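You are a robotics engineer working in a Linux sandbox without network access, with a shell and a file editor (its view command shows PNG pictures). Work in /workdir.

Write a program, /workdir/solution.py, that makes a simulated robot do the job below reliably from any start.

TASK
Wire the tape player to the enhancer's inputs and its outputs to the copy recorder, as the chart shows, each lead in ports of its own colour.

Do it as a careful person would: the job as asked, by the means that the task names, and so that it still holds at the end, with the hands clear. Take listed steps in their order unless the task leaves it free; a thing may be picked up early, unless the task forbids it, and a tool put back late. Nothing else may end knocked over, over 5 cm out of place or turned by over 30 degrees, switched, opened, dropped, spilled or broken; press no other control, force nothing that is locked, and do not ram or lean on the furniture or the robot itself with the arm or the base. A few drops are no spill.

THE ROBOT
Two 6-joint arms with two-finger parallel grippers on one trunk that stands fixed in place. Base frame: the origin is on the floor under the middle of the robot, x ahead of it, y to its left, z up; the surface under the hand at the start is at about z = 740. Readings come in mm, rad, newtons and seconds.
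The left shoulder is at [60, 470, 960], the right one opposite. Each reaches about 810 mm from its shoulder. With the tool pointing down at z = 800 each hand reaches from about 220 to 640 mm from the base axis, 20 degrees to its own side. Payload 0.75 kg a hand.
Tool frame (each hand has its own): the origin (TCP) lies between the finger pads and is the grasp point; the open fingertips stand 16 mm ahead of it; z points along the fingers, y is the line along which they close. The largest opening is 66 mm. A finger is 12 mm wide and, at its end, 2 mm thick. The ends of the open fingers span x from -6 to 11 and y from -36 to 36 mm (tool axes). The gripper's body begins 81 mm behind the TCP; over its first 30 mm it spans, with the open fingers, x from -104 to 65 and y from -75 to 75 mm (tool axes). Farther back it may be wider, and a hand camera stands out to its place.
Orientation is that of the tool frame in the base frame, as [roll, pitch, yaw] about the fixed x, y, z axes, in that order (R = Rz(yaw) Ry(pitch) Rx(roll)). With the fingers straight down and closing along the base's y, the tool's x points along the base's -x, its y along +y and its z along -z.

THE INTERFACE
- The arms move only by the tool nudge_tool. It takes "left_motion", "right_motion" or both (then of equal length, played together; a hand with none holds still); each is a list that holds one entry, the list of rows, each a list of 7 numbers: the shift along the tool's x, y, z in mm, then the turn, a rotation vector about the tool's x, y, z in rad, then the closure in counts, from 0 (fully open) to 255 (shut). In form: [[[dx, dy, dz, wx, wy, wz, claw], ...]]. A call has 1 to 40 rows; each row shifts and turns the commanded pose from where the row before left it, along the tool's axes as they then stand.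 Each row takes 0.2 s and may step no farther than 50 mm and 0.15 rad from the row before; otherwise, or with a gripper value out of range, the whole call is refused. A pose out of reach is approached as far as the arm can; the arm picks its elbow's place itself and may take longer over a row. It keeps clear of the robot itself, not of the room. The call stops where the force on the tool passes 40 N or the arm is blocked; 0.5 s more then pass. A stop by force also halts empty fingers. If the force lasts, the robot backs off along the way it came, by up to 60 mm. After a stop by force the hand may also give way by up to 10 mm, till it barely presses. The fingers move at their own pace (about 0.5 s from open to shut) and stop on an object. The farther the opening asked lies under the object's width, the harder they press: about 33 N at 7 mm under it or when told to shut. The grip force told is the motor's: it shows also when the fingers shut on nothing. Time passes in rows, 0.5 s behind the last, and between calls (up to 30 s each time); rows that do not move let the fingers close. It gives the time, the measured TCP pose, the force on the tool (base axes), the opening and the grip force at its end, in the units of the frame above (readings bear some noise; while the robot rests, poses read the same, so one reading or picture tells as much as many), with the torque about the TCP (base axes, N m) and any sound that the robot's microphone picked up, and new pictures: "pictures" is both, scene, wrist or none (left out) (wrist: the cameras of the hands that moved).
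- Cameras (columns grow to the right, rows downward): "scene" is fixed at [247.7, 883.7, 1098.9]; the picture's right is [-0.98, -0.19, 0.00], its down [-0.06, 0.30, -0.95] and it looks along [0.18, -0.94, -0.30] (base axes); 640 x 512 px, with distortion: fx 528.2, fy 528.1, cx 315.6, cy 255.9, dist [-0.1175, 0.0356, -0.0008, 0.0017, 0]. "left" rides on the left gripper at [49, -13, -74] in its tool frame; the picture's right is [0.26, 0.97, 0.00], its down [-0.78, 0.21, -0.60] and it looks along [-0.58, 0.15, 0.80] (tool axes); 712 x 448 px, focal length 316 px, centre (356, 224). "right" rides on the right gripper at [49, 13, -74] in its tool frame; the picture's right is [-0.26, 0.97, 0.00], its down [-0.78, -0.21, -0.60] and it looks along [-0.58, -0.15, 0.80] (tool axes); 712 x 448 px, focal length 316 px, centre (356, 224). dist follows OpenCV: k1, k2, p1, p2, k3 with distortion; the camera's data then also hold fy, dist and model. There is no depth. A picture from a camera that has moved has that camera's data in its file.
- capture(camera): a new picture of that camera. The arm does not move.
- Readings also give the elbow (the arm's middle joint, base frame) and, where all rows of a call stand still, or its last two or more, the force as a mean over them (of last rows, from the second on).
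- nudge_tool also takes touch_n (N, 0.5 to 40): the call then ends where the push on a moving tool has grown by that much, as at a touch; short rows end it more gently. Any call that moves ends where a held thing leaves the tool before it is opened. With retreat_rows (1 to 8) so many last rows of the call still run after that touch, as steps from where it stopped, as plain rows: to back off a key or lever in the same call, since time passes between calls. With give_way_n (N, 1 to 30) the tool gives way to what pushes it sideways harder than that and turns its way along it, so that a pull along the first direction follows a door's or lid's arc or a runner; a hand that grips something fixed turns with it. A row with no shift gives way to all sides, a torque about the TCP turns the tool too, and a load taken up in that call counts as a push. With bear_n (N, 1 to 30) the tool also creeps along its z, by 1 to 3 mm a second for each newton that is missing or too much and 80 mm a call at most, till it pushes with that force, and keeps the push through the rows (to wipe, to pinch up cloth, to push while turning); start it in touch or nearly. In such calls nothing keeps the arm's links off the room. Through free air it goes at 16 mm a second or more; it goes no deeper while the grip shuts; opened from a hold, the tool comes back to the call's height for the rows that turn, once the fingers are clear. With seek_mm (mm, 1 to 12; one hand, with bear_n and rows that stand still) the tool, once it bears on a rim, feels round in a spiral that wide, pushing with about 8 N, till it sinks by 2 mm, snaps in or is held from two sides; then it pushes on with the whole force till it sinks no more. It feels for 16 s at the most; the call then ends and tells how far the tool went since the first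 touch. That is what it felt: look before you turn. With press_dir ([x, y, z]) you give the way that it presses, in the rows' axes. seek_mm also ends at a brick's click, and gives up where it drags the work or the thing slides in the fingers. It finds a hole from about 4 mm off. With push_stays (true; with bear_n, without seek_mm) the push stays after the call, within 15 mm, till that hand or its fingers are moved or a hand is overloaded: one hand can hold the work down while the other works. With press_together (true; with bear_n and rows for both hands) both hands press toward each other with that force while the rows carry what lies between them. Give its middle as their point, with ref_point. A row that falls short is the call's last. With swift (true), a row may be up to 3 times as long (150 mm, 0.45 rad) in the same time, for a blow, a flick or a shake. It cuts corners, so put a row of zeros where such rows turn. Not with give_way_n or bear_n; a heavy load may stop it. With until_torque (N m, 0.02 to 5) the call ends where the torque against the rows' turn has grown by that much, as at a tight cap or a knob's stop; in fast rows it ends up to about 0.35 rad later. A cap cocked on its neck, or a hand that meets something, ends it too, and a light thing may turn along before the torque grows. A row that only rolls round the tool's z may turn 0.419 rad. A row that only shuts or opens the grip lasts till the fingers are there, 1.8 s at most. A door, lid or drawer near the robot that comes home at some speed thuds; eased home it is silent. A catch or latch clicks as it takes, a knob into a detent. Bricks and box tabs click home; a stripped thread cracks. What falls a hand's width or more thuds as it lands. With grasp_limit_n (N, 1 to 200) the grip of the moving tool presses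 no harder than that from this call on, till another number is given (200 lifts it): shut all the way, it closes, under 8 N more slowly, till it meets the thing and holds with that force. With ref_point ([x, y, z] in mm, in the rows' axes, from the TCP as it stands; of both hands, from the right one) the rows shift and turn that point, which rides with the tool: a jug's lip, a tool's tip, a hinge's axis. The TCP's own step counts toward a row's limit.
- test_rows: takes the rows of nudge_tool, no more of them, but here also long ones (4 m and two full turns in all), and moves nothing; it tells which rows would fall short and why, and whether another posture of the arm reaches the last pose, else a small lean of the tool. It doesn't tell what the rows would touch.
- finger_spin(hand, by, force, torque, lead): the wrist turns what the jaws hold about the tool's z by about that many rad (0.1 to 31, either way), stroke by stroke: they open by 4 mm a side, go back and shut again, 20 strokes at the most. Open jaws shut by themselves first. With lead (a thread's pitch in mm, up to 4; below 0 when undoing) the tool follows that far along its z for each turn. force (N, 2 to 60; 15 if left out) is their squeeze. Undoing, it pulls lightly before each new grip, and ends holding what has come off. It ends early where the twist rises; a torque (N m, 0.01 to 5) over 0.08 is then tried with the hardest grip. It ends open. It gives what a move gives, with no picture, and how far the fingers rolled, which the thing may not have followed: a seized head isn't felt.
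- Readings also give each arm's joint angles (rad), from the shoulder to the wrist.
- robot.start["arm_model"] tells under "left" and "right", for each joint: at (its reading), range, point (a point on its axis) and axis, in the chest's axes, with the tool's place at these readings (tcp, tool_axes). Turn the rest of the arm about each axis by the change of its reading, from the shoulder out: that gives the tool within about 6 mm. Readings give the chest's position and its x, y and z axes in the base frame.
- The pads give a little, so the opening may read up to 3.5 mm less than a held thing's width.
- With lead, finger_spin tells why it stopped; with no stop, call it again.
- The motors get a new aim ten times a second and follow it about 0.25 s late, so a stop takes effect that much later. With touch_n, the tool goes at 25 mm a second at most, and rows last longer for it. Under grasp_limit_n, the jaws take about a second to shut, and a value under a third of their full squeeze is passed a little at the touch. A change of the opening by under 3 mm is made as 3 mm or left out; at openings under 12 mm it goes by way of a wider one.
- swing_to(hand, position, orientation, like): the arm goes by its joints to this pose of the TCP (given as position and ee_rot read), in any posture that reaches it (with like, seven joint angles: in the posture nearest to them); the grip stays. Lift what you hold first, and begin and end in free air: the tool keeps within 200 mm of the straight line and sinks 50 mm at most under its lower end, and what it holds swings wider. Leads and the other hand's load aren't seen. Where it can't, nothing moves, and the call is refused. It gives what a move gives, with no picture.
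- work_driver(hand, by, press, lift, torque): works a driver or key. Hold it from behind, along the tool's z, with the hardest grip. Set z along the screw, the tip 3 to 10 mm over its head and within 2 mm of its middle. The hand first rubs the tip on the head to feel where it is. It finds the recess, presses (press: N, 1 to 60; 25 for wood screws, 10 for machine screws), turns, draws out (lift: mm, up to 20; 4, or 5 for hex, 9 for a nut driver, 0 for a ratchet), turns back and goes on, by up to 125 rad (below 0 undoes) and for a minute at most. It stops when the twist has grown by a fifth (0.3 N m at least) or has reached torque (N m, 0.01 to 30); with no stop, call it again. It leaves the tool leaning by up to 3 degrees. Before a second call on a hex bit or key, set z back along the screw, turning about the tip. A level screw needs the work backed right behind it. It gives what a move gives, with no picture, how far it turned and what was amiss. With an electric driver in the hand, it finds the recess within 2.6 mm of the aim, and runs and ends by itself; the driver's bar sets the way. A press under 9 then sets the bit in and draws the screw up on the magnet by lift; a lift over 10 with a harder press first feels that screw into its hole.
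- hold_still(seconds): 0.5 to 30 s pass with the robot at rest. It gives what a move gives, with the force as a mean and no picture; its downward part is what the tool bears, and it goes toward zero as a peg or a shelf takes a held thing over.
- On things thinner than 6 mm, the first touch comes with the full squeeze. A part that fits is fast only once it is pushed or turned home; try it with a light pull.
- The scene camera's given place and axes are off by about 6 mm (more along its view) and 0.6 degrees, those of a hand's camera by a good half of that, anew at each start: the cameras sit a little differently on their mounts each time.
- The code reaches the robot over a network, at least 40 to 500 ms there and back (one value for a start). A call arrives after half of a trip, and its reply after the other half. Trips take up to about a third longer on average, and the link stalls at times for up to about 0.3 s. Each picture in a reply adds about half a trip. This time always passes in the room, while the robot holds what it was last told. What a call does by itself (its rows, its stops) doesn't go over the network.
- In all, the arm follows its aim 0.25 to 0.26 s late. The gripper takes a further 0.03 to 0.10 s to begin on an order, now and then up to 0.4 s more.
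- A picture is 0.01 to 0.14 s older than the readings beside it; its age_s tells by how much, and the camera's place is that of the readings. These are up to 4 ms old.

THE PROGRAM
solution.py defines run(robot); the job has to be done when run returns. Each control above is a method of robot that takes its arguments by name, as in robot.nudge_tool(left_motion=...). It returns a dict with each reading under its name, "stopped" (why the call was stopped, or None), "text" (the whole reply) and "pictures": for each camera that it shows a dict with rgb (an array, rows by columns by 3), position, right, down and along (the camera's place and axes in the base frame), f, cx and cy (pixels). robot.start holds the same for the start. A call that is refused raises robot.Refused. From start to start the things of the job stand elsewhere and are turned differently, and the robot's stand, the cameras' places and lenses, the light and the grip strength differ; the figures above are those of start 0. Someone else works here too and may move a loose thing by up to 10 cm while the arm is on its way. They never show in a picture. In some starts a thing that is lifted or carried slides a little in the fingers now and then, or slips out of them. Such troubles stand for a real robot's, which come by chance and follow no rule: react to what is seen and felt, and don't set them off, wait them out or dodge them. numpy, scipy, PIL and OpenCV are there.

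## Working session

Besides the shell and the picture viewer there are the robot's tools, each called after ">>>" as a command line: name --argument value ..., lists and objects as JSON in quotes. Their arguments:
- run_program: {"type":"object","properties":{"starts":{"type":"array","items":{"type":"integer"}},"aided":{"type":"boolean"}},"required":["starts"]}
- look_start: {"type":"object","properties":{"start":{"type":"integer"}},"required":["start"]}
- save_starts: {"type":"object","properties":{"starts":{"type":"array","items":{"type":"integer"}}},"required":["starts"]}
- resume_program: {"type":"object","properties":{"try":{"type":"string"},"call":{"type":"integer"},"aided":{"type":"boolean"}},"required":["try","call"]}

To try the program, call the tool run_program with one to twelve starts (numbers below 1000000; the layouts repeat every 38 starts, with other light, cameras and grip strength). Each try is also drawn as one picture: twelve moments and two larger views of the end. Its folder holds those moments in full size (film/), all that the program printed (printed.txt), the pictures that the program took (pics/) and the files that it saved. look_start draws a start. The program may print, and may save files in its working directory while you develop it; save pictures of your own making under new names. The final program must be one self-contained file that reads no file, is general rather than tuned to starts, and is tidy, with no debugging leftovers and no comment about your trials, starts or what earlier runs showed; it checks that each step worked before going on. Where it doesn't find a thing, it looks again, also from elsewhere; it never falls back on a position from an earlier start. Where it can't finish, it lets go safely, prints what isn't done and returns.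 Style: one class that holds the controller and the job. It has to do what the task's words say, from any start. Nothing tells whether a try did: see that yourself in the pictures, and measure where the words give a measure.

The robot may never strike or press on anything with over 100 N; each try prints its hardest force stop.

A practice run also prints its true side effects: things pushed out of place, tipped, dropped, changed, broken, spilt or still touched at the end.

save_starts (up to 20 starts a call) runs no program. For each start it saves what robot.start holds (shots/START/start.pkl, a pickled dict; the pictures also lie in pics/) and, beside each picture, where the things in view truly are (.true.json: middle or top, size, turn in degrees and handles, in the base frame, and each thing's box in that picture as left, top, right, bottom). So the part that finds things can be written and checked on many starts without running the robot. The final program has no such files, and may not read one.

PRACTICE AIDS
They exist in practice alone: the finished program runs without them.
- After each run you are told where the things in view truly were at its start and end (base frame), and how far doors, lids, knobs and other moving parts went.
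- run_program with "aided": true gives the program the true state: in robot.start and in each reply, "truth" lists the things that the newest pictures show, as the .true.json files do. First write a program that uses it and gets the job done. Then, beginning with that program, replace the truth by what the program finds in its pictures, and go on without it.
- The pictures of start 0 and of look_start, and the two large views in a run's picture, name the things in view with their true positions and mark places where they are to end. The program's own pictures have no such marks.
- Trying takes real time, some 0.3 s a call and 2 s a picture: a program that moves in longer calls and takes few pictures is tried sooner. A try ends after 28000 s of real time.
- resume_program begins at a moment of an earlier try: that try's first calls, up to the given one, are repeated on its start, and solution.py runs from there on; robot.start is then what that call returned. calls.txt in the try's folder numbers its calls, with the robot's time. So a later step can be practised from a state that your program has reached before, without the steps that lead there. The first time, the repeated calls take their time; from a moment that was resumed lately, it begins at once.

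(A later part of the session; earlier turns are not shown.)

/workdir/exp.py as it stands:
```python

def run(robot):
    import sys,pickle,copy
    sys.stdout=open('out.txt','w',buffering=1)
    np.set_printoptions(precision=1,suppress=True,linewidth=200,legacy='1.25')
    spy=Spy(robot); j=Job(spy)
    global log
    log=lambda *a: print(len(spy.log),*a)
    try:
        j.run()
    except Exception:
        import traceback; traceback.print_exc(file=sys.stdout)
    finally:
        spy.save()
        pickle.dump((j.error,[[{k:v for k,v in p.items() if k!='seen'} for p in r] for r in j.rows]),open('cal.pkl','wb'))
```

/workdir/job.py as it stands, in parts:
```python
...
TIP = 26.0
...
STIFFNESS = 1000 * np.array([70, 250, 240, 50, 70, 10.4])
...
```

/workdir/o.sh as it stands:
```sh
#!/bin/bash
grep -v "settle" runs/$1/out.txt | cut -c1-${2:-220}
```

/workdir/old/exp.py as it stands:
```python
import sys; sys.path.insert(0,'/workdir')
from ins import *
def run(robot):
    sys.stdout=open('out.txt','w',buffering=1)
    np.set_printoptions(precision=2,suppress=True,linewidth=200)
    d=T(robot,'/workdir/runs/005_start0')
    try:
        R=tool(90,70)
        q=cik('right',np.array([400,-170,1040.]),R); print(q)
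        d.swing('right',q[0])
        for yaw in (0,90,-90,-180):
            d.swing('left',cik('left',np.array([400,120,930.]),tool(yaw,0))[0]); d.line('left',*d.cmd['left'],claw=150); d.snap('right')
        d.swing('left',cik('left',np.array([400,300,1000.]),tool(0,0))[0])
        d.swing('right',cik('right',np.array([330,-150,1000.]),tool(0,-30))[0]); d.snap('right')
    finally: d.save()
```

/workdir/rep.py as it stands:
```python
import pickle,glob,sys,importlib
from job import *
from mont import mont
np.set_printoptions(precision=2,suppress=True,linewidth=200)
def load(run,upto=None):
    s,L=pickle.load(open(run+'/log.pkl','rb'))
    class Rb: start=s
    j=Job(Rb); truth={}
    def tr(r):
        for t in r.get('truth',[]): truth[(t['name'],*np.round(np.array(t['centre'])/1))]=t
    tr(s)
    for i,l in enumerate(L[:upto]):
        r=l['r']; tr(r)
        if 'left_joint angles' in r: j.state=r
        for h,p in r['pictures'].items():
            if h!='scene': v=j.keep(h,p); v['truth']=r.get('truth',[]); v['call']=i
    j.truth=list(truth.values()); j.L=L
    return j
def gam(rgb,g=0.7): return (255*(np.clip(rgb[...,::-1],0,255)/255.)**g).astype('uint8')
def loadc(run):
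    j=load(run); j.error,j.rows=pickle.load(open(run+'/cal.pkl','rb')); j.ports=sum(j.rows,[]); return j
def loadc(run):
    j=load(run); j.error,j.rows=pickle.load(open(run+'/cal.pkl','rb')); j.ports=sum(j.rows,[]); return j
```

```bash
cd /workdir
for s in 51 47; do ./o.sh 022_start$s | grep -E "push|plan|spot|!|filled|hole" | cut -c1-150; done; ./o.sh 022_start45 | grep -vE "inspect|seating" | cut -c1-200 | tail -n 62
```

```text
59 plan white [440.9 213.1 789.9] [327.3 354.2 746.5] 16.6 40 0
70   hole [-0.9 -0.1 -0. ]
79   push [array([ 1.3, -0.1,  2.1]), 2.5, 2.5, 5.9, 10.1, 11.8, 15.7] [ 0.6  1.6 15.7] 16 [-16.2, 1.8, 1.1] ['heard: snap']
88 plan yellow [440.4 258.2 789.8] [292.5 291.2 746.5] 16.3 40 0
99   hole [-0.3  0.4  0. ]
108   push [array([ 0.3, -0.6,  2.4]), 3.9, 6.0, 9.1, 11.4, 12.4, 15.7] [-0.3  0.6 15.7] 16 [-19.0, 2.5, 1.5] ['heard: snap']
117 plan red [441.3 168.3 790. ] [253.8 323.2 746.5] 14.2 34 7
128   hole [-0.8  0.6 -0. ]
138   push [array([ 0.5, -0.5,  3.4]), 4.1, 4.1, 9.3, 11.6, 12.2, 16.0] [ 0.3  1.  16. ] 16 [-17.5, 1.3, -0.6] ['heard: snap']
147 plan white [465.6  40.7 789.9] [350.1  -0.2 746.5] 13.4 32 -7
158   hole [ 0.1 -1.   0. ]
167   push [array([-1.2, -0.4,  1.4]), 3.1, 4.0, 5.9, 8.7, 10.5, 14.6] [-1.8 -1.7 14.6] 16 [-0.5, 0.3, 15.8] ['heard: snap']
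176 plan yellow [462.9  -4.6 789.9] [320.3 -41.7 746.5] 16.9 37 0
187   hole None
197   push [array([-0.4, -0.4,  1.8]), 1.8, 3.8, 7.5, 9.0, 14.3] [-0.3 -0.8 14.3] 13 [-1.3, 0.8, 14.0] ['heard: snap']
206 plan red [460.4 -49.7 790.1] [240.5 -73.2 746.5] 16.8 42 0
217   hole [0.2 0.7 0. ]
223   push [array([-1.3,  1. , -0.9]), 1.0, 1.0, 0.7] [-1.3  0.4  0.7] 7 [-3.5, 4.7, 13.7] []
227   hole [0.9 0.7 0. ]
238   push [array([-0.9, -0.6,  0. ]), 1.5, 3.1, 8.3, 8.3, 9.4, 14.2] [ 0.2 -2.4 14.2] 16 [6.9, -12.0, 13.7] ['heard: snap']
248 plan red [ 437.9 -345.   790.2] [ 281.5 -449.3  746.5] 16.3 40 0
259   hole [ 0.3 -0.   0. ]
268   push [array([0.2, 0. , 3.8]), 5.3, 8.1, 9.8, 10.6, 14.2] [-0.1 -0.2 14.2] 13 [-11.6, 0.5, -2.1] ['heard: snap']
277 plan yellow [ 434.3 -389.7  790.1] [ 329.4 -483.2  746.5] 16.1 40 0
289   hole [-0.3 -0.4 -0. ]
298   push [array([ 1.3, -0.1,  2.9]), 4.4, 6.0, 8.8, 10.5, 14.5] [ 1.   0.  14.5] 13 [-11.6, 0.4, -1.7] ['heard: snap']
307 plan white [ 430.5 -434.4  790.1] [ 254.8 -523.7  746.5] 10.9 22 -7
318   hole [ 0.8 -0.1 -0. ]
328   push [array([0.3, 0.2, 3.3]), 4.7, 5.2, 7.9, 10.1, 11.6, 15.9] [ 0.7 -0.7 15.9] 16 [-14.0, 0.2, -3.7] ['heard: snap']
337 plan white [ 451.2 -199.2  790.4] [ 226.5 -182.8  746.5] 5.9 0 7
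345  spot {'colour': 'white', 'place': array([ 315. , -184.2,  746.5]), 'heading': 1.5707963267948966} (15.791262013825552, 42, 0)
355 plan white [ 451.2 -199.2  790.4] [ 318.  -180.2  746.5] 15.2 42 0
366   hole [ 0.   0.6 -0. ]
374   push [array([ 0.4, -0.1,  2.3]), 2.0, 4.9, 8.8, 10.4, 15.2] [ 1.4  0.  15.2] 13 [2.6, 1.7, 14.1] ['heard: snap']
383 plan red [ 454.  -154.3  790.1] [ 240.  -108.6  746.5] 16.4 37 0
394   hole [0.  0.5 0. ]
402   push [array([-0.9, -0.4,  3.8]), 4.7, 6.4, 9.2, 10.8, 15.4] [-0.4  0.7 15.4] 13 [-1.9, -1.8, 14.8] ['heard: snap']
411 plan yellow [ 456.7 -109.4  790.1] [ 352.2 -133.   746.5] 14.9 42 0
424   hole [ 0.6 -0.3  0. ]
433   push [array([-0.1,  0.3,  3. ]), 4.8, 6.0, 8.9, 10.3, 12.0, 15.1] [-0.2  1.3 15.1] 16 [3.8, 3.0, 15.1] ['heard: snap']
437 filled [1, 1, 1, 1, 1, 1, 1, 1, 1, 1, 1, 1]
59 plan red [544.7 160.5 790. ] [318.  186.  746.5] 16.7 40 0
71   hole [-0.8 -0.2 -0. ]
78   push [array([ 0.4, -2. ,  1.9]), 2.1, 2.1, 2.3] [ 0.8 -2.1  2.3] 7 [-13.9, 3.0, 3.4] []
82   hole [-1.4  0.2 -0. ]
88   push [array([ 3. , -2.4,  1.8]), 1.8, 2.0, 2.0] [ 3.5 -2.6  2. ] 7 [-13.6, 2.4, 3.1] []
92   hole [-0.2 -0.3  0. ]
102   push [array([-0.9, -1.4,  2.5]), 3.5, 4.8, 6.0, 9.4, 11.1, 11.9, 15.8] [-0.7 -1.  15.8] 19 [-20.3, 0.3, -1.6] ['heard: snap']
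111 plan yellow [545.2 250.3 790.2] [393.7 267.5 746.5] 16.3 40 0
122   hole [0.1 0.9 0. ]
133   push [array([0.3, 0. , 3.8]), 3.8, 6.5, 9.3, 11.1, 12.3, 16.0] [-0.2 -0.2 16. ] 16 [-14.8, 1.4, -1.6] ['heard: snap']
142 plan white [544.9 205.4 790.2] [504.8 294.6 746.5] 4.4 40 -14
158 plan white [544.9 205.4 790.2] [521.7 299.4 746.5] 1.0 10 -21
166  spot {'colour': 'white', 'place': array([449.9, 295.4, 746.5]), 'heading': 1.5707963267948966} (16.108373824908913, 34, 0)
176 plan white [544.9 205.4 790.2] [447.  296.2 746.5] 16.4 34 0
187   hole [-0.1  0.   0. ]
197   push [array([ 0.3, -0. ,  2.1]), 2.4, 4.6, 8.2, 10.3, 15.0] [-0.4 -0.1 15. ] 13 [-13.8, 1.7, 1.3] ['heard: snap']
206 plan white [579.7  24.6 790.1] [453.3 -42.7 746.5] 16.8 37 0
218   hole [-0.1 -0.  -0. ]
232   push [array([-1.5, -0.8,  0.3]), 1.7, 2.0, 3.2, 7.5, 8.3, 9.2, 9.7, 10.0, 14.2] [-2.  -1.9 14.2] 25 [1.6, 0.0, 23.9] ['heard: snap']
241 plan yellow [579.5 -20.6 790. ] [498.6 -36.4 746.5] 15.7 32 0
249 plan yellow [579.5 -20.6 790. ] [499.3 -38.7 746.5] 14.5 37 0
262   hole [ 0.1  0.5 -0. ]
271   push [array([-0.1, -0.3,  0.9]), 0.1, 0.0, 0.6] [-0.5 -1.5  0.6] 7 [-6.2, 5.0, 11.5] []
275   hole [-0.2 -0.2 -0. ]
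285   push [array([ 0. , -1. ,  2.6]), 3.9, 7.3, 9.3, 9.9, 14.1] [ 0.4 -1.2 14.1] 13 [0.2, -0.3, 14.6] ['heard: snap']
294 plan red [579.2 -65.9 790.1] [323.6 -63.5 746.5] 12.0 32 7
305   hole [ 0.2 -0.2  0. ]
318   push [array([-1.5, -0.2,  2.1]), 2.1, 1.1, 4.3, 8.5, 10.9, 13.6] [ 0.2 -1.2 13.6] 16 [0.6, -2.6, 16.3] ['heard: snap']
328 plan red [ 529.2 -355.7  789.7] [ 390.6 -392.2  746.5] 15.8 40 0
340   hole [-0.3  0.2  0. ]
353   push [array([-0.1, -0.6,  3.4]), 5.0, 6.7, 8.6, 9.7, 10.8, 14.3] [ 0.4 -1.1 14.3] 16 [-12.6, -1.3, -1.9] ['heard: snap']
362 plan yellow [ 532.4 -400.4  789.6] [ 439.8 -470.6  746.5] 15.6 40 0
374   hole [ 1.2 -0.6 -0. ]
380   push [array([1.1, 0.3, 1.1]), 1.0, 1.0, 1.1] [ 2.3 -0.3  1.1] 7 [-17.8, 0.7, 6.7] []
384   hole [ 0.4  0.1 -0. ]
394   push [array([ 1.2, -0.3,  2.4]), 2.9, 5.3, 8.4, 10.3, 12.1, 15.8] [-0.4 -0.7 15.8] 16 [-15.7, -2.1, 1.0] ['heard: snap']
403 plan white [ 535.8 -445.   789.5] [ 355.7 -491.3  746.5] 15.3 40 0
414   hole [ 0.6  0.1 -0. ]
423   push [array([ 0.2, -0.1,  2.2]), 2.0, 2.0, 5.0, 7.5, 10.3, 14.1] [-0.4 -1.4 14.1] 16 [-16.4, -2.1, -0.9] ['heard: snap']
432 plan white [ 578.1 -215.8  790.4] [ 326.6 -186.1  746.5] 15.9 42 0
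444   hole [-0.1  0.9 -0. ]
452   push [array([ 0. , -1.9,  3.4]), 4.2, 5.4, 9.5, 11.6, 15.8] [ 0.1 -0.1 15.8] 13 [2.3, 1.5, 13.8] ['heard: snap']
461 plan red [ 578.5 -171.   790.2] [401.4 -84.9 746.5] 16.4 37 0
472   hole [-0.3  1.1  0. ]
483   push [array([-0.8,  0.3,  3.2]), 3.4, 2.1, 3.9, 7.4, 10.6, 11.1, 18.4] [-1.1 -0.1 18.4] 19 [0.9, 2.1, 17.8] ['heard: snap']
492 plan yellow [ 578.8 -125.9  790.1] [ 462.1 -127.4  746.5] 16.1 42 0
503   hole [-0.5 -0.4 -0. ]
509   push [array([-0.6, -1. ,  0.8]), 0.8, 0.9, 0.3] [-1.3  0.   0.3] 7 [-1.6, -1.2, 12.4] []
513   hole [-0.5  0.8 -0. ]
520   push [array([ 0.9, -0.4,  1.7]), 1.6, 1.8, 2.5] [ 0.1 -1.1  2.5] 7 [-5.1, -4.3, 12.8] []
524   hole [-0.8  0.6 -0. ]
534   push [array([-1.5, -0.8,  0.9]), 4.0, 7.8, 9.5, 9.6, 14.2] [-0.6 -1.7 14.2] 13 [3.1, 1.9, 13.3] ['heard: snap']
538 filled [1, 1, 1, 1, 1, 1, 1, 1, 1, 1, 1, 1]
175   hole [-0.7  0.6  0. ]
184   push [array([-1.4, -1. ,  1.5]), 1.2, 1.2, 0.8] [-2.7 -1.4  0.8] 7 [-2.6, 0.1, 11.2] []
188   hole [-0.5 -0.4  0. ]
198   push [array([-0.6, -1.1,  1.3]), 3.5, 4.6, 7.6, 9.2, 14.0] [-0.9 -0.9 14. ] 13 [-0.7, 0.4, 12.9] ['heard: snap']
207 plugs 57 y(289,5,258;77,213) r(235,73,261;74,243)
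207 plan yellow [532.   37.  790.1] [289.4   5.9 746.5] 16.0 42 0
209  near 58 [(array([-0. , -0.2,  0. ]), 1, 1.3)]
215   down [ 1.3 -0.9 -1.6] [-3.4, 4.2, 6.4] width 11.4
219   hole None
226   push [array([-1.3, -1.5,  1.6]), 0.8, 1.1, 1.0] [-2.3 -1.4  1. ] 7 [-5.4, 5.7, 10.6] []
230   hole [-0.3 -0.1 -0. ]
240   push [array([-0.6,  1.7,  0.9]), 2.0, 2.0, 3.8, 8.6, 10.6, 13.7] [-1.3 -0.5 13.7] 16 [2.5, -2.0, 16.8] ['heard: snap']
249 plugs 64 r(232,71,255;73,238)
249 plan red [529.7  -7.9 789.9] [233.   71.8 746.5] 6.1 0 -7
251  near 65 [(array([-0.3,  2. ,  0. ]), 5, 1.29)]
256   down [-0.1 -0.1 -0.4] [-1.1, 1.4, 7.1] width 11.6
257  spot {'colour': 'red', 'place': array([300. ,  82.1, 746.5]), 'heading': -1.5707963267948966} (15.524386306128719, 42, 0)
267 plugs 68 r(295,75,278;72,244)
267 plan red [529.7  -7.9 789.9] [295.   75.1 746.5] 14.8 42 0
269  near 69 [(array([0.2, 0.7, 0. ]), 2, 1.3)]
275   down [ 0.3 -0.8 -0.8] [-2.5, 1.2, 2.9] width 11.6
279   hole None
289   push [array([-1.6,  0.7,  1.5]), 3.0, 6.3, 8.1, 9.5, 14.3] [-1.4 -0.4 14.3] 13 [2.9, -3.6, 14.8] ['heard: snap']
299 plugs 74 w(261,-426,268;78,225) y(443,-110,89;81,233) r(460,-376,269;81,169) w(275,-82,89;79,211) r(452,-27,88;81,150) y(434,-453,265;81,263)
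299 plan white [ 494.6 -390.6  789.6] [ 261.2 -426.9  746.5] 14.9 40 0
301  near 75 [(array([ 1.6, -3.4,  0. ]), 1, 1.3)]
306   down [ 1.3  0.1 -0.2] [-5.1, 4.8, 19.3] width 11.6
310   hole None
321   push [array([ 1.1, -1.6,  3.9]), 5.9, 7.4, 10.3, 11.3, 11.6, 12.2, 16.5] [ 0.6 -1.4 16.5] 19 [-15.5, 0.0, -1.1] ['heard: snap']
330 plugs 80 w(277,-131,106;78,256) r(461,-376,269;26,180) r(452,-26,90;81,149) y(445,-107,87;47,231) y(435,-453,260;81,265)
330 plan yellow [ 493.3 -346.1  789.7] [ 435.2 -453.5  746.5] 9.1 -20 0
332  near 81 [(array([ 1. , -3.1,  0. ]), 8, 1.3)]
337   down [-0.  -0.9 -0.1] [-6.3, 0.0, 13.8] width 11.6
338  spot {'colour': 'yellow', 'place': array([ 390. , -451.1,  746.5]), 'heading': -1.5707963267948966} (15.870408725024504, 34, 0)
348 plugs 84 w(276,-132,106;77,257) y(389,-448,268;81,281) r(453,-374,267;81,169) r(451,-28,90;81,151) y(444,-109,88;81,237)
348 plan yellow [ 493.3 -346.1  789.7] [ 389.8 -448.   746.5] 15.9 34 0
350  near 85 [(array([ 0.2, -2.2,  0. ]), -2, 1.29)]
356   down [ 1.4 -0.2 -0.4] [-5.8, 1.8, 10.1] width 11.4
360   hole [ 0.8 -0.5  0. ]
373   push [array([ 0.1, -0.6,  2.9]), 4.6, 6.8, 10.2, 11.8, 12.5, 16.5] [ 0.8 -0.8 16.5] 16 [-13.8, 0.2, -2.0] ['heard: snap']
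382 plugs 90 w(277,-132,106;78,255) r(452,-28,90;81,152) y(444,-110,88;81,234) r(434,-365,264;80,167)
382 plan red [ 491.8 -301.4  789.8] [ 435.  -365.8  746.5] 4.2 20 14
384  near 91 [(array([-0.8, -3. ,  0. ]), -5, 1.17)]
389   down [ 1.9 -1.5  3. ] [-2.3, -0.8, 13.5] width 11.4
390  spot {'colour': 'red', 'place': array([ 375. , -406.4,  746.5]), 'heading': -1.5707963267948966} (15.997604544475564, 34, 0)
391     ! ['heard: pop']
400 plugs 94 w(280,-156,93;77,281) y(439,-122,63;81,230) y(422,-386,-7;81,285) r(454,-39,80;81,165) r(376,-389,266;81,198)
400 plan red [ 491.8 -301.4  789.8] [ 376.9 -389.7  746.5] 16.1 40 0
402  near 95 [(array([ 0.5, -2.6,  0. ]), 1, 1.2)]
407   down [2.  1.1 0.4] [-0.5, -0.5, 7.3] width 12.6
411   hole None
422   push [array([ 0.8, -0.2,  3.5]), 4.7, 7.5, 10.3, 11.8, 12.4, 13.0, 16.8] [-0.4 -0.6 16.8] 19 [-16.4, -2.1, -1.3] ['heard: snap']
431 plugs 100 w(280,-156,114;79,263) y(438,-118,59;58,232) r(454,-39,81;72,156)
431 plan white [ 522.4 -157.3  789.7] [ 280.9 -156.6  746.5] 16.2 37 0
433  near 101 [(array([ 0.1, -0.9,  0. ]), -1, 1.3)]
438     ! ['stopped in row 1 (right hand): the force on the tool passed its limit at 41 N (the readings are from after the stop); the commanded pose is now the measured one']
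438   down [ 0.6 -0.2  0.5] [-0.5, 0.4, 0.6] width 11.6
442   hole [0.2 0.4 0. ]
450   push [array([-1.6,  0.4,  3.1]), 4.7, 5.3, 8.1, 10.0, 15.3] [-1.7  0.9 15.3] 13 [1.2, 0.6, 11.5] ['heard: snap']
459 plugs 106 r(484,2,73;12,106)
459 no plan
460 filled [1, 1, 1, 1, 1, 1, 0, 0, 1, 1, 1, 1]
```

View /workdir/runs/022_start47/film.png

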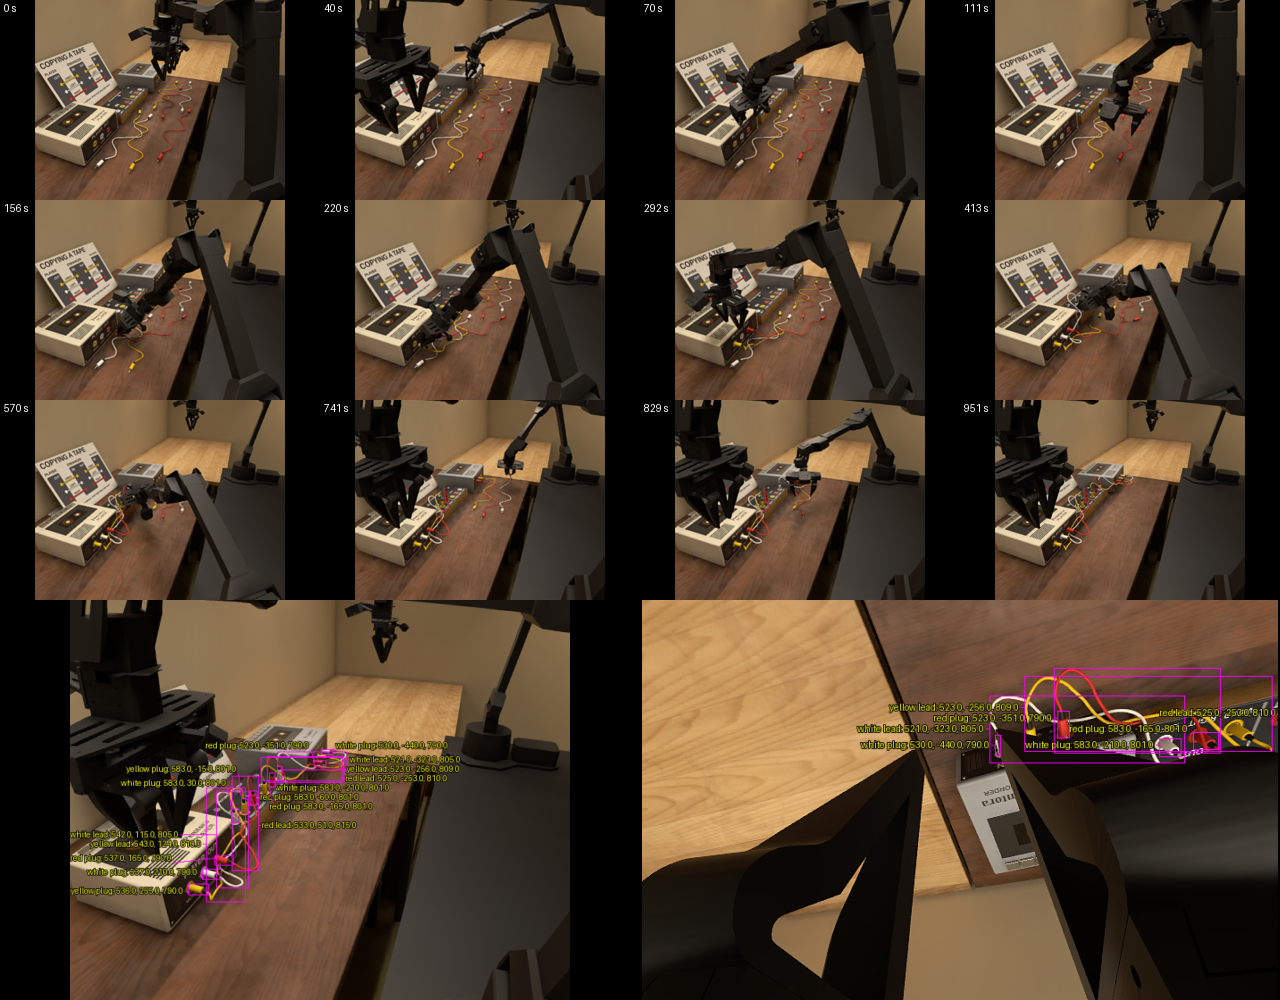

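```bash
cd /workdir && wc -l job.py harness.py exp.py && sed -n 1,420p job.py
```

```text
  964 job.py
   33 harness.py
   15 exp.py
 1012 total
"""Wires the tape player to the enhancer's inputs and the enhancer's outputs to the copy recorder."""
from functools import lru_cache

import cv2
import numpy as np
from scipy.spatial.transform import Rotation

HANDS = {'left': 1, 'right': -1}
COLOURS = ('red', 'yellow', 'white')
UP = np.array([0., 0., 1.])

UPPER_ARM, FOREARM, HAND_LENGTH, UPPER_ARM_BEND = 305.9, 300.0, 199.7, 0.1958
SHOULDER = np.array([60., 470., 960.])
JOINTS = [0, 1, 3, 4, 5, 6]
FLANGE = np.array([[0., 0., 1.], [0., 1., 0.], [-1., 0., 0.]])
PARKED = np.array([0.0, -0.2, 1.7, 0.0, 1.6, 0.0])

TABLE = 740.0
PORT_HEIGHT = 790.0
DISC = 24.5
TIP = 26.0
OVERVIEWS = (((150, 380, -12, 30), (280, 300, -15, 28), (40, 320, -25, 22)),
             ((380, 330, 0, 25), (200, 280, 15, 28), (-20, 340, -45, 20), (100, 300, -10, 10)))
PITCH = 45.0
BOOT = [3.95, -24.6, 1.9, 13.0, 6.4]
STIFFNESS = 1000 * np.array([70, 250, 240, 50, 70, 10.4])
OPEN, AJAR, SHUT = 0, 145, 255
BACKLASH = np.radians([0.9, 2.6, 1.9, 1.2, 1.0, 1.2])
LYING = 746.5
CABLE = 400
CHART_CORNER, CHART_SIZE = np.array([120, -700]), (600, 1400)
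ZS = 0.5
ERROR_SPREAD = np.r_[np.radians([2.0] * 6), [2.5] * 3, np.radians([0.4] * 3)]


def unit(v):
    return v / np.maximum(np.linalg.norm(v, axis=-1, keepdims=True), 1e-9)


def turn(axis, angle):
    """Rotation matrices about a coordinate axis."""
    angle = np.asarray(angle, float)
    m = np.zeros(angle.shape + (3, 3))
    j, k = (axis + 1) % 3, (axis + 2) % 3
    m[..., axis, axis] = 1
    m[..., j, j] = m[..., k, k] = np.cos(angle)
    m[..., k, j] = np.sin(angle)
    m[..., j, k] = -np.sin(angle)
    return m


def spin(vector):
    return Rotation.from_rotvec(vector).as_matrix()


def basis(z):
    """Axes whose third is z."""
    x = unit(np.cross([0., 1., 0.], z))
    return np.array([x, np.cross(z, x), z]).T


def attitude(heading, lean, roll=0.0):
    """Tool axes with the fingers down, leaning toward a heading and rolled about it (degrees)."""
    heading, lean, roll = np.radians([heading, lean, roll])
    return turn(2, heading) @ turn(0, roll) @ turn(1, -lean) @ np.diag([-1., 1., -1.])


def forward(hand, q):
    """Place and axes of the tool at the joint angles q."""
    side, q = HANDS[hand], np.asarray(q)
    pitch = q[..., 1] + q[..., 2] - np.pi / 2
    out = UPPER_ARM * np.sin(q[..., 1] + UPPER_ARM_BEND) + FOREARM * np.cos(pitch)
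    up = UPPER_ARM * np.cos(q[..., 1] + UPPER_ARM_BEND) - FOREARM * np.sin(pitch)
    axes = (turn(2, -side * q[..., 0]) @ turn(1, pitch) @ turn(0, -side * q[..., 3])
            @ turn(1, q[..., 4]) @ turn(0, -side * q[..., 5]) @ FLANGE)
    wrist = np.stack([out * np.cos(q[..., 0]), -side * out * np.sin(q[..., 0]), up], -1)
    return SHOULDER * [1, side, 1] + wrist + HAND_LENGTH * axes[..., 2], axes


def inverse(hand, place, axes):
    """Joint angles for a pose of the tool, elbow up and wrist bent down; None if out of reach."""
    side = HANDS[hand]
    wrist = place - HAND_LENGTH * axes[:, 2] - SHOULDER * [1, side, 1]
    span = np.linalg.norm(wrist)
    if not 150 < span < UPPER_ARM + FOREARM - 4:
        return None
    azimuth = np.arctan2(wrist[1], wrist[0])
    rise = np.arcsin(wrist[2] / span)
    shoulder = np.pi / 2 - rise - UPPER_ARM_BEND - np.arccos(
        (UPPER_ARM ** 2 + span ** 2 - FOREARM ** 2) / (2 * UPPER_ARM * span))
    pitch = np.arccos((FOREARM ** 2 + span ** 2 - UPPER_ARM ** 2) / (2 * FOREARM * span)) - rise
    m = (turn(2, azimuth) @ turn(1, pitch)).T @ axes @ FLANGE.T
    return np.array([-side * azimuth, shoulder, pitch + np.pi / 2 - shoulder,
                     -side * np.arctan2(m[1, 0], -m[2, 0]), np.arccos(np.clip(m[0, 0], -1, 1)),
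                     -side * np.arctan2(m[0, 1], m[0, 2])])


def finger_corners(side, opening):
    """Corners of one finger in the tool frame, at its end, its shoulder and its root."""
    return np.array([[(x, side * (opening / 2 + y), z) for x, y in ((low, 0), (high, 0), (high, thick), (low, thick))]
                     for low, high, thick, z in ((-3, 10, 2, 16), (-25, 30, 27, -45), (-20, 22, 27, -72))], float)


@lru_cache
def hand_shape(side, opening):
    """Points along the edges of the fingers, their rail, the cameras and the wrist, in the tool frame."""
    def block(xs, ys, zs):
        return [[(xs[i], ys[j], z) for i, j in ((0, 0), (1, 0), (1, 1), (0, 1))] for z in zs]

    parts = [finger_corners(1, opening), finger_corners(-1, opening), block((-20, 20), (-76, 76), (-75, -97)),
             block((40, 66), (-13 * side - 12, -13 * side + 12), (-70, -96)),
             block((-115, -40), (-24, 24), (-95, -135)), block((-35, 30), (-30, 30), (-97, -225))]
    points = []
    for rings in map(np.array, parts):
        for starts, ends in ((rings, np.roll(rings, 1, 1)), (rings[:-1], rings[1:])):
            for a, b in zip(starts.reshape(-1, 3), ends.reshape(-1, 3)):
                points.append(np.linspace(a, b, 2 + int(np.linalg.norm(b - a) / 14))[:-1])
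    return np.vstack(points)


def sample(image, pixels):
    """The image's values at fractional pixels."""
    grid = np.asarray(pixels, np.float32).reshape(-1, pixels.shape[-2], 2)
    values = cv2.remap(image, grid, None, cv2.INTER_LINEAR, borderMode=cv2.BORDER_REPLICATE)
    return values.reshape(pixels.shape[:-1] + image.shape[2:])


def find_discs(rgb, focal, centre):
    """The ports' coloured discs in a picture, as (colour, middle over the focal length, distance)."""
    image = rgb.astype(np.float32)
    red = cv2.GaussianBlur(image[..., 0], (0, 0), 0.6)
    angles = np.linspace(0, 2 * np.pi, 40, endpoint=False)
    circle = np.c_[np.cos(angles), np.sin(angles)]
    discs = []
    for level in (45, 60, 80, 105, 135, 170, 210):
        contours, tree = cv2.findContours((red > level).astype(np.uint8), cv2.RETR_CCOMP, cv2.CHAIN_APPROX_NONE)
        for contour, node in zip(contours, tree[0] if contours else []):
            if node[3] >= 0 or not 24 < len(contour) < 420:
                continue
            middle, size, tilt = cv2.fitEllipse(contour)
            middle, size = np.array(middle), np.array(size)
            if not (size.min() > max(6, 0.33 * size.max()) and 11 < size.max() < 130):
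                continue
            shape = turn(2, np.radians(tilt))[:2, :2] * (size / 2 + 0.5)
            radii = np.linalg.norm((contour[:, 0] - middle) @ np.linalg.inv(shape).T, axis=1)
            if radii.std() * np.sqrt(size.prod()) / 2 > 0.45 + 0.006 * size.max():
                continue
            if any(np.linalg.norm(other[1] * focal + centre - middle) < size.min() / 2 for other in discs):
                continue
            rim = circle @ shape.T
            hole, inner, outer, around = (sample(image, middle + np.multiply.outer(k, rim)).reshape(-1, 3)
                                          for k in ([0, 0.08, 0.16], [0.44], [0.84], [1.3]))
            r, g, b = np.median(np.vstack([inner, outer]), 0)
            if (r < 1.5 * np.percentile(around[:, 0], 75) or np.percentile(inner[:, 0], 25) < 0.55 * r
                    or hole[:, 0].min() > 0.85 * r):
                continue
            steps = np.linspace(0.8, 1.25, 19)
            fall = np.clip(-np.diff(sample(red, middle + steps[:, None] * rim[:, None])), 0, None) ** 2 + 1e-6
            edge = fall @ (steps[1:] + steps[:-1]) / 2 / fall.sum(1)
            outline = middle + edge[:, None] * rim - centre
            middle = np.array(cv2.fitEllipse(outline.astype(np.float32))[0]) / focal
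            rays = unit(np.c_[outline, np.full(len(outline), focal)]) @ basis(unit(np.r_[middle, 1]))
            width = max(cv2.fitEllipse((1000 * rays[:, :2] / rays[:, 2:]).astype(np.float32))[1]) / 1000
            colour = 'red' if g < 0.45 * r else 'yellow' if b < 0.45 * g else 'white'
            discs.append((colour, middle, DISC / width))
    return discs


def ramp(x, low, high):
    return np.clip((x - low) / (high - low), 0, 1)


def direction(heading):
    return np.stack([np.cos(heading), np.sin(heading)], -1)


def on_chart(chart, places):
    """The chart's values at places on the table."""
    return sample(chart, (places[..., :2] - CHART_CORNER)[..., ::-1])


def find_plugs(chart):
    """Plugs lying on the table: a coloured body with a dark boot and a cable at its back."""
    def patch(along, across):
        return np.array([(a, b) for a in along for b in across], float)

    parts = (patch(range(-11, 12, 2), (-4, -2, 0, 2, 4)), patch(range(-12, 13, 3), (-11, -9, 9, 11)),
             patch((16, 18, 20), (-5, -4, 4, 5)), patch((-16, -18, -20), (-6, -5, 5, 6)),
             patch((-17, -19, -21), (-1, 1)), patch((-27, -30, -33), (-3, -1.5, 0, 1.5, 3)))

    def match(number, poses):
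        ahead, aside = direction(poses[:, 2:]), direction(poses[:, 2:] + np.pi / 2)
        body, flanks, front, back, boot, cable = (
            on_chart(chart, poses[:, None, :2] + part[:, :1] * ahead + part[:, 1:] * aside) for part in parts)
        filled = np.minimum(1, body[..., number] + 0.7 * (body[..., :3].sum(2) - body[..., number])).mean(1)
        shape = filled - 0.7 * flanks[..., number].mean(1) - 0.25 * (front + back)[..., number].mean(1)
        tail = 0.6 * (boot[..., 3] - boot[..., number]).mean(1) + 0.4 * cable[..., number].reshape(-1, 3, 5).max(2).mean(1)
        return shape + 0.3 * tail, shape, tail

    plugs = []
    for number, colour in enumerate(COLOURS):
        bulk = cv2.GaussianBlur(chart[..., number], (0, 0), 4)
        for peak in np.argwhere((bulk > 0.5) & (bulk == cv2.dilate(bulk, np.ones((9, 9), np.uint8)))):
            pose = np.r_[peak + CHART_CORNER, 0]
            for shifts, turns in ((np.arange(-8, 9, 2), np.arange(0, 360, 15)), (np.arange(-2, 2.1, 0.5), np.arange(-12, 13, 2))):
                poses = pose + np.stack(np.meshgrid(shifts, shifts, np.radians(turns)), -1).reshape(-1, 3)
                score, shape, tail = match(number, poses)
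                best = score.argmax()
                pose = poses[best]
            if shape[best] > 0.65 and score[best] > 0.85:
                near = np.exp((score - score[best]) / 0.01)
                pose = near @ poses / near.sum()
                plugs.append(dict(colour=colour, place=np.r_[pose[:2], LYING], heading=pose[2], score=score[best], shape=shape[best], tail=tail[best]))
    plugs.sort(key=lambda plug: -plug['score'])
    return [plug for i, plug in enumerate(plugs)
            if all(np.linalg.norm(plug['place'] - better['place']) > 11 for better in plugs[:i])]


def trace(chart, plug):
    """The course of a plug's cable, as far as it can be seen, in steps of five millimetres."""
    number = COLOURS.index(plug['colour'])
    own = cv2.GaussianBlur(chart[..., number], (0, 0), 1.0)
    hidden = np.maximum(chart[..., :3].sum(2) - chart[..., number], 1 - chart[..., 4])
    gain = np.maximum(1.5 * ramp(own, 0.05, 0.7) - 0.8, 0.6 * np.minimum(hidden, 1) - 0.8).astype(np.float32)
    bends = np.radians([-27, -16, -7, 0, 7, 16, 27])
    headings, scores = np.array([plug['heading'] + np.pi]), np.zeros(1)
    paths = (plug['place'][:2] + 23 * direction(headings))[:, None]
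    best = 0, paths[0]
    for _ in range(CABLE // 5):
        headings = (headings[:, None] + bends).ravel()
        paths = np.repeat(paths, len(bends), 0)
        ends = paths[:, -1] + 5 * direction(headings)
        scores = (scores[:, None] - 2 * bends ** 2).ravel() + on_chart(gain, ends)
        scores -= 2 * (np.linalg.norm(paths[:, :-2] - ends[:, None], axis=2) < 5).any(1)
        order = np.argsort(-scores)
        cells = np.c_[ends // 2, headings % (2 * np.pi) // 0.2][order]
        keep = order[np.sort(np.unique(cells, axis=0, return_index=True)[1])[:120]]
        headings, scores, paths = headings[keep], scores[keep], np.concatenate([paths[keep], ends[keep, None]], 1)
        if scores[0] > best[0]:
            best = scores[0], paths[0]
        elif scores[0] < best[0] - 5:
            break
    return best[1]


def plug_outline(middles, axes):
    """Pieces of a plug's outline as a camera sees them: their middles, their normals away from the colour, their lengths."""
    toward = np.sum(middles * axes, 1, keepdims=True) * axes - middles
    graze = np.arccos(np.minimum(6.5 / np.linalg.norm(toward, axis=1, keepdims=True), 1))
    toward = unit(toward)
    aside = np.cross(axes, toward)
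    places, steps = [], []
    for count, along, radius, angle in (
            (8, (-13, 12), (6.5, 6.5), (graze, graze)), (8, (12, -13), (6.5, 6.5), (-graze, -graze)),
            (10, (BOOT[3], BOOT[3]), (BOOT[4], BOOT[4]), (graze, -graze)), (5, (-13.6, -13.6), (6.4, 6.4), (2.5, graze)),
            (5, (-13.6, -13.6), (6.4, 6.4), (-graze, -2.5)), (10, (-14, -14), (BOOT[0], BOOT[0]), (-1.7, 1.7)),
            (2, (-14, -18), (BOOT[0], BOOT[0] - 0.4), (1.7, 1.7)), (2, (-18, -14), (BOOT[0] - 0.4, BOOT[0]), (-1.7, -1.7)),
            (5, (BOOT[1], BOOT[1]), (BOOT[2], BOOT[2]), (1.5, -1.5))):
        part = np.linspace(0, 1, count + 1)
        along, radius, angle = ((first + part * (last - first))[..., None] for first, last in (along, radius, angle))
        points = (middles[:, None] + along * axes[:, None]
                  + radius * (np.cos(angle) * toward[:, None] + np.sin(angle) * aside[:, None]))
        points = points[..., :2] / points[..., 2:]
        places.append((points[:, 1:] + points[:, :-1]) / 2)
        steps.append(np.diff(points, axis=1))
    steps = np.hstack(steps)
    return np.hstack(places), unit(steps[..., ::-1] * [-1, 1]), np.linalg.norm(steps, axis=2)


def fit_plug(view, colour, middle, axis, moves, tilts):
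    """Fits a plug's outline to a picture, shifting and tilting a guess by multiples of the given vectors."""
    r, g, b = np.moveaxis(view['rgb'].astype(np.float32), 2, 0)
    tint = np.maximum({'red': r - 1.45 * g, 'yellow': g - 1.5 * b, 'white': b}[colour], 0)
    layers = np.dstack([r, g, b, tint])
    random = np.random.default_rng(0)
    mean, spread = np.zeros(len(moves) + len(tilts)), np.eye(len(moves) + len(tilts))
    for width in (3, 2.5, 2, 2, 1.5, 1.5, 1, 1, 1, 1):
        image = cv2.GaussianBlur(layers, (0, 0), 0.6 * width)
        x = random.multivariate_normal(mean, spread, 4000 if width > 2 else 800)
        outline, normals, lengths = plug_outline(middle + x[:, :len(moves)] @ moves, unit(axis + x[:, len(moves):] @ tilts))
        pixels = outline * view['focal'] + view['centre']
        step = sample(image, pixels - width * normals) - sample(image, pixels + width * normals)
        edges = sum(rise / (np.abs(rise) + 20) for rise in (step[..., 3], np.linalg.norm(step[..., :3], axis=2) / 1.5))
        contrast = (edges * lengths).sum(1) / (lengths.sum(1) + 0.3)
        best = np.argsort(0.004 * (x ** 2).sum(1) - contrast)[:60]
        mean, spread = x[best].mean(0), 1.8 * np.cov(x[best].T)
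    return middle + mean[:len(moves)] @ moves, unit(axis + mean[len(moves):] @ tilts), contrast[best].mean()


class Job:
    def __init__(self, robot):
        self.robot = robot
        self.state = robot.start
        self.aim = {hand: None for hand in HANDS}
        self.claw = {hand: 0 for hand in HANDS}
        self.error = {hand: np.zeros(12) for hand in HANDS}
        self.limits, self.given_mount, self.views = {}, {}, []
        self.rows, self.ports = [], []
        for hand in HANDS:
            self.limits[hand] = np.array(robot.start['arm_model'][hand]['range'])[JOINTS]
            picture = robot.start['pictures'][hand]
            axes = Rotation.from_euler('xyz', robot.start[hand + '_ee_rot']).as_matrix()
            self.given_mount[hand] = (axes.T @ (np.array(picture['position']) - robot.start[hand + '_position']),
                                      axes.T @ np.array([picture['right'], picture['down'], picture['along']]).T)
            self.keep(hand, picture)

    def reading(self, hand):
        return np.array(self.state[hand + '_joint angles'])[JOINTS]

    def joints(self, hand):
        return self.reading(hand) + self.error[hand][:6]

    def mount(self, hand, error=None):
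        error = self.error[hand] if error is None else error
        place, axes = self.given_mount[hand]
        return place + error[6:9], spin(error[9:]) @ axes

    def keep(self, hand, picture):
        centre = np.array([picture['cx'], picture['cy']])
        view = dict(hand=hand, reading=self.reading(hand), opening=self.state[hand + '_grip_width'],
                    rgb=picture['rgb'], focal=picture['f'], centre=centre,
                    discs=find_discs(picture['rgb'], picture['f'], centre))
        self.views.append(view)
        return view

    def look(self, hand):
        return self.keep(hand, self.robot.capture(camera=hand)['pictures'][hand])

    def camera(self, view):
        hand = view['hand']
        place, axes = forward(hand, view['reading'] + self.error[hand][:6])
        offset, turned = self.mount(hand)
        return place + axes @ offset, axes @ turned

    def solve(self, hand, place, axes):
        """Joint angles for a pose, if it is within the joints' ranges and the wrist is well bent."""
        q = inverse(hand, place, axes)
        if q is None or q[4] < 0.3:
            return None
        low, high = self.limits[hand].T
        reading = q - self.error[hand][:6]
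        return q if np.all((reading > low + 0.08) & (reading < high - 0.08)) else None

    def obstacles(self):
        """Boxes about the stand, the devices, the chart and the seated plugs, as (middle, axes, half sizes)."""
        boxes = [(np.array([0., 0., 740.]), np.eye(3), np.array([180., 900., 94.]))]

        def add(origin, axes, low, high):
            boxes.append((origin + axes @ np.add(low, high) / 2, axes, np.subtract(high, low) / 2))

        for row in (self.rows[0], self.rows[1] + self.rows[2], self.rows[3]) if self.rows else ():
            across = unit((row[0]['place'] - row[-1]['place']) * [1, 1, 0])
            axes = np.array([np.cross(across, UP), across, UP]).T
            middle = (row[0]['place'] + row[-1]['place']) / 2
            if len(row) == 3:
                add(middle, axes, (0, -116, -90), (255, 116, 44))
                add(middle, axes, (150, -116, -90), (255, 116, 56))
            else:
                add(middle, axes, (-36, -151, -90), (90, 151, 0))
                add(middle, axes, (42, -125, -90), (80, 125, 18))
                add(middle, axes, (130, -220, -90), (260, 220, 220))
        for port in self.ports:
            if port['filled']:
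                add(port['place'], basis(-port['axis']), (-7, -7, 0), (7, 7, 45))
        return boxes

    def clearance(self, hand, q, opening, held=None):
        """How far the hand, and a plug in it, stays from the obstacles and the table at each posture."""
        place, axes = forward(hand, np.atleast_2d(q))
        shape = hand_shape(HANDS[hand], round(opening))
        if held is not None:
            shape = np.vstack([shape, held['middle'] + np.outer([-20, 0, 13, TIP], held['axis'])])
        points = place[:, None] + shape @ axes.transpose(0, 2, 1)
        room = (points[..., 2] - TABLE + 30 * (shape[:, 2] > -10)).min(1)
        for middle, box_axes, half in self.obstacles():
            beyond = np.abs((points - middle) @ box_axes) - half
            room = np.minimum(room, (np.linalg.norm(np.maximum(beyond, 0), axis=2) + np.minimum(beyond.max(2), 0)).min(1))
        return room

    def droop(self, hand, q):
        """How far each joint rests off its aim under gravity, and the half width of its friction band."""
        place, axes = forward(hand, q)
        reach = np.linalg.norm((place - 110 * axes[:, 2] - SHOULDER * [1, HANDS[hand], 1])[:2]) / 500
        return (np.radians([0, 1.4 * reach - 0.25, 0.55, 0, 0, 0]),
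                np.radians([0.3, 0.07 + 0.75 * reach, 0.57, 0.23, 0.23, 0.39]))

    def aim_for(self, hand, q, direction=0):
        sag, friction = self.droop(hand, q)
        return q - self.error[hand][:6] - sag + friction * direction

    def swing(self, hand, q):
        aim = self.aim_for(hand, q)
        place, axes = forward(hand, aim)
        self.state = self.robot.swing_to(hand=hand, position=place.tolist(), like=np.insert(aim, 2, 0).tolist(),
                                         orientation=Rotation.from_matrix(axes).as_euler('xyz').tolist())
        self.aim[hand] = aim

    def nudge(self, hand, rows):
        """Runs rows and tells whether they ran to their end."""
        self.state = self.robot.nudge_tool(**{hand + '_motion': [rows]})
        if extra(self.state) and 'snap' not in self.state['text']:
            log('    !', extra(self.state))
        if self.state['stopped'] or 'commanded pose is now' in self.state['text']:
            self.aim[hand] = self.reading(hand)
            return False
        return True

    def play(self, hand, aims):
        """Runs the arm through joint aims, one a row."""
        aims = np.vstack([self.aim[hand], aims])
        while True:
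            places, axes = forward(hand, aims)
            back = axes[:-1].transpose(0, 2, 1)
            rows = np.c_[np.einsum('nij,nj->ni', back, np.diff(places, axis=0)),
                         Rotation.from_matrix(back @ axes[1:]).as_rotvec()]
            long = np.flatnonzero((np.linalg.norm(rows[:, :3], axis=1) > 48) | (np.linalg.norm(rows[:, 3:], axis=1) > 0.148))
            if not long.size:
                break
            aims = np.insert(aims, long + 1, (aims[long] + aims[long + 1]) / 2, axis=0)
        rows = [row + [self.claw[hand]] for row in rows.tolist()]
```

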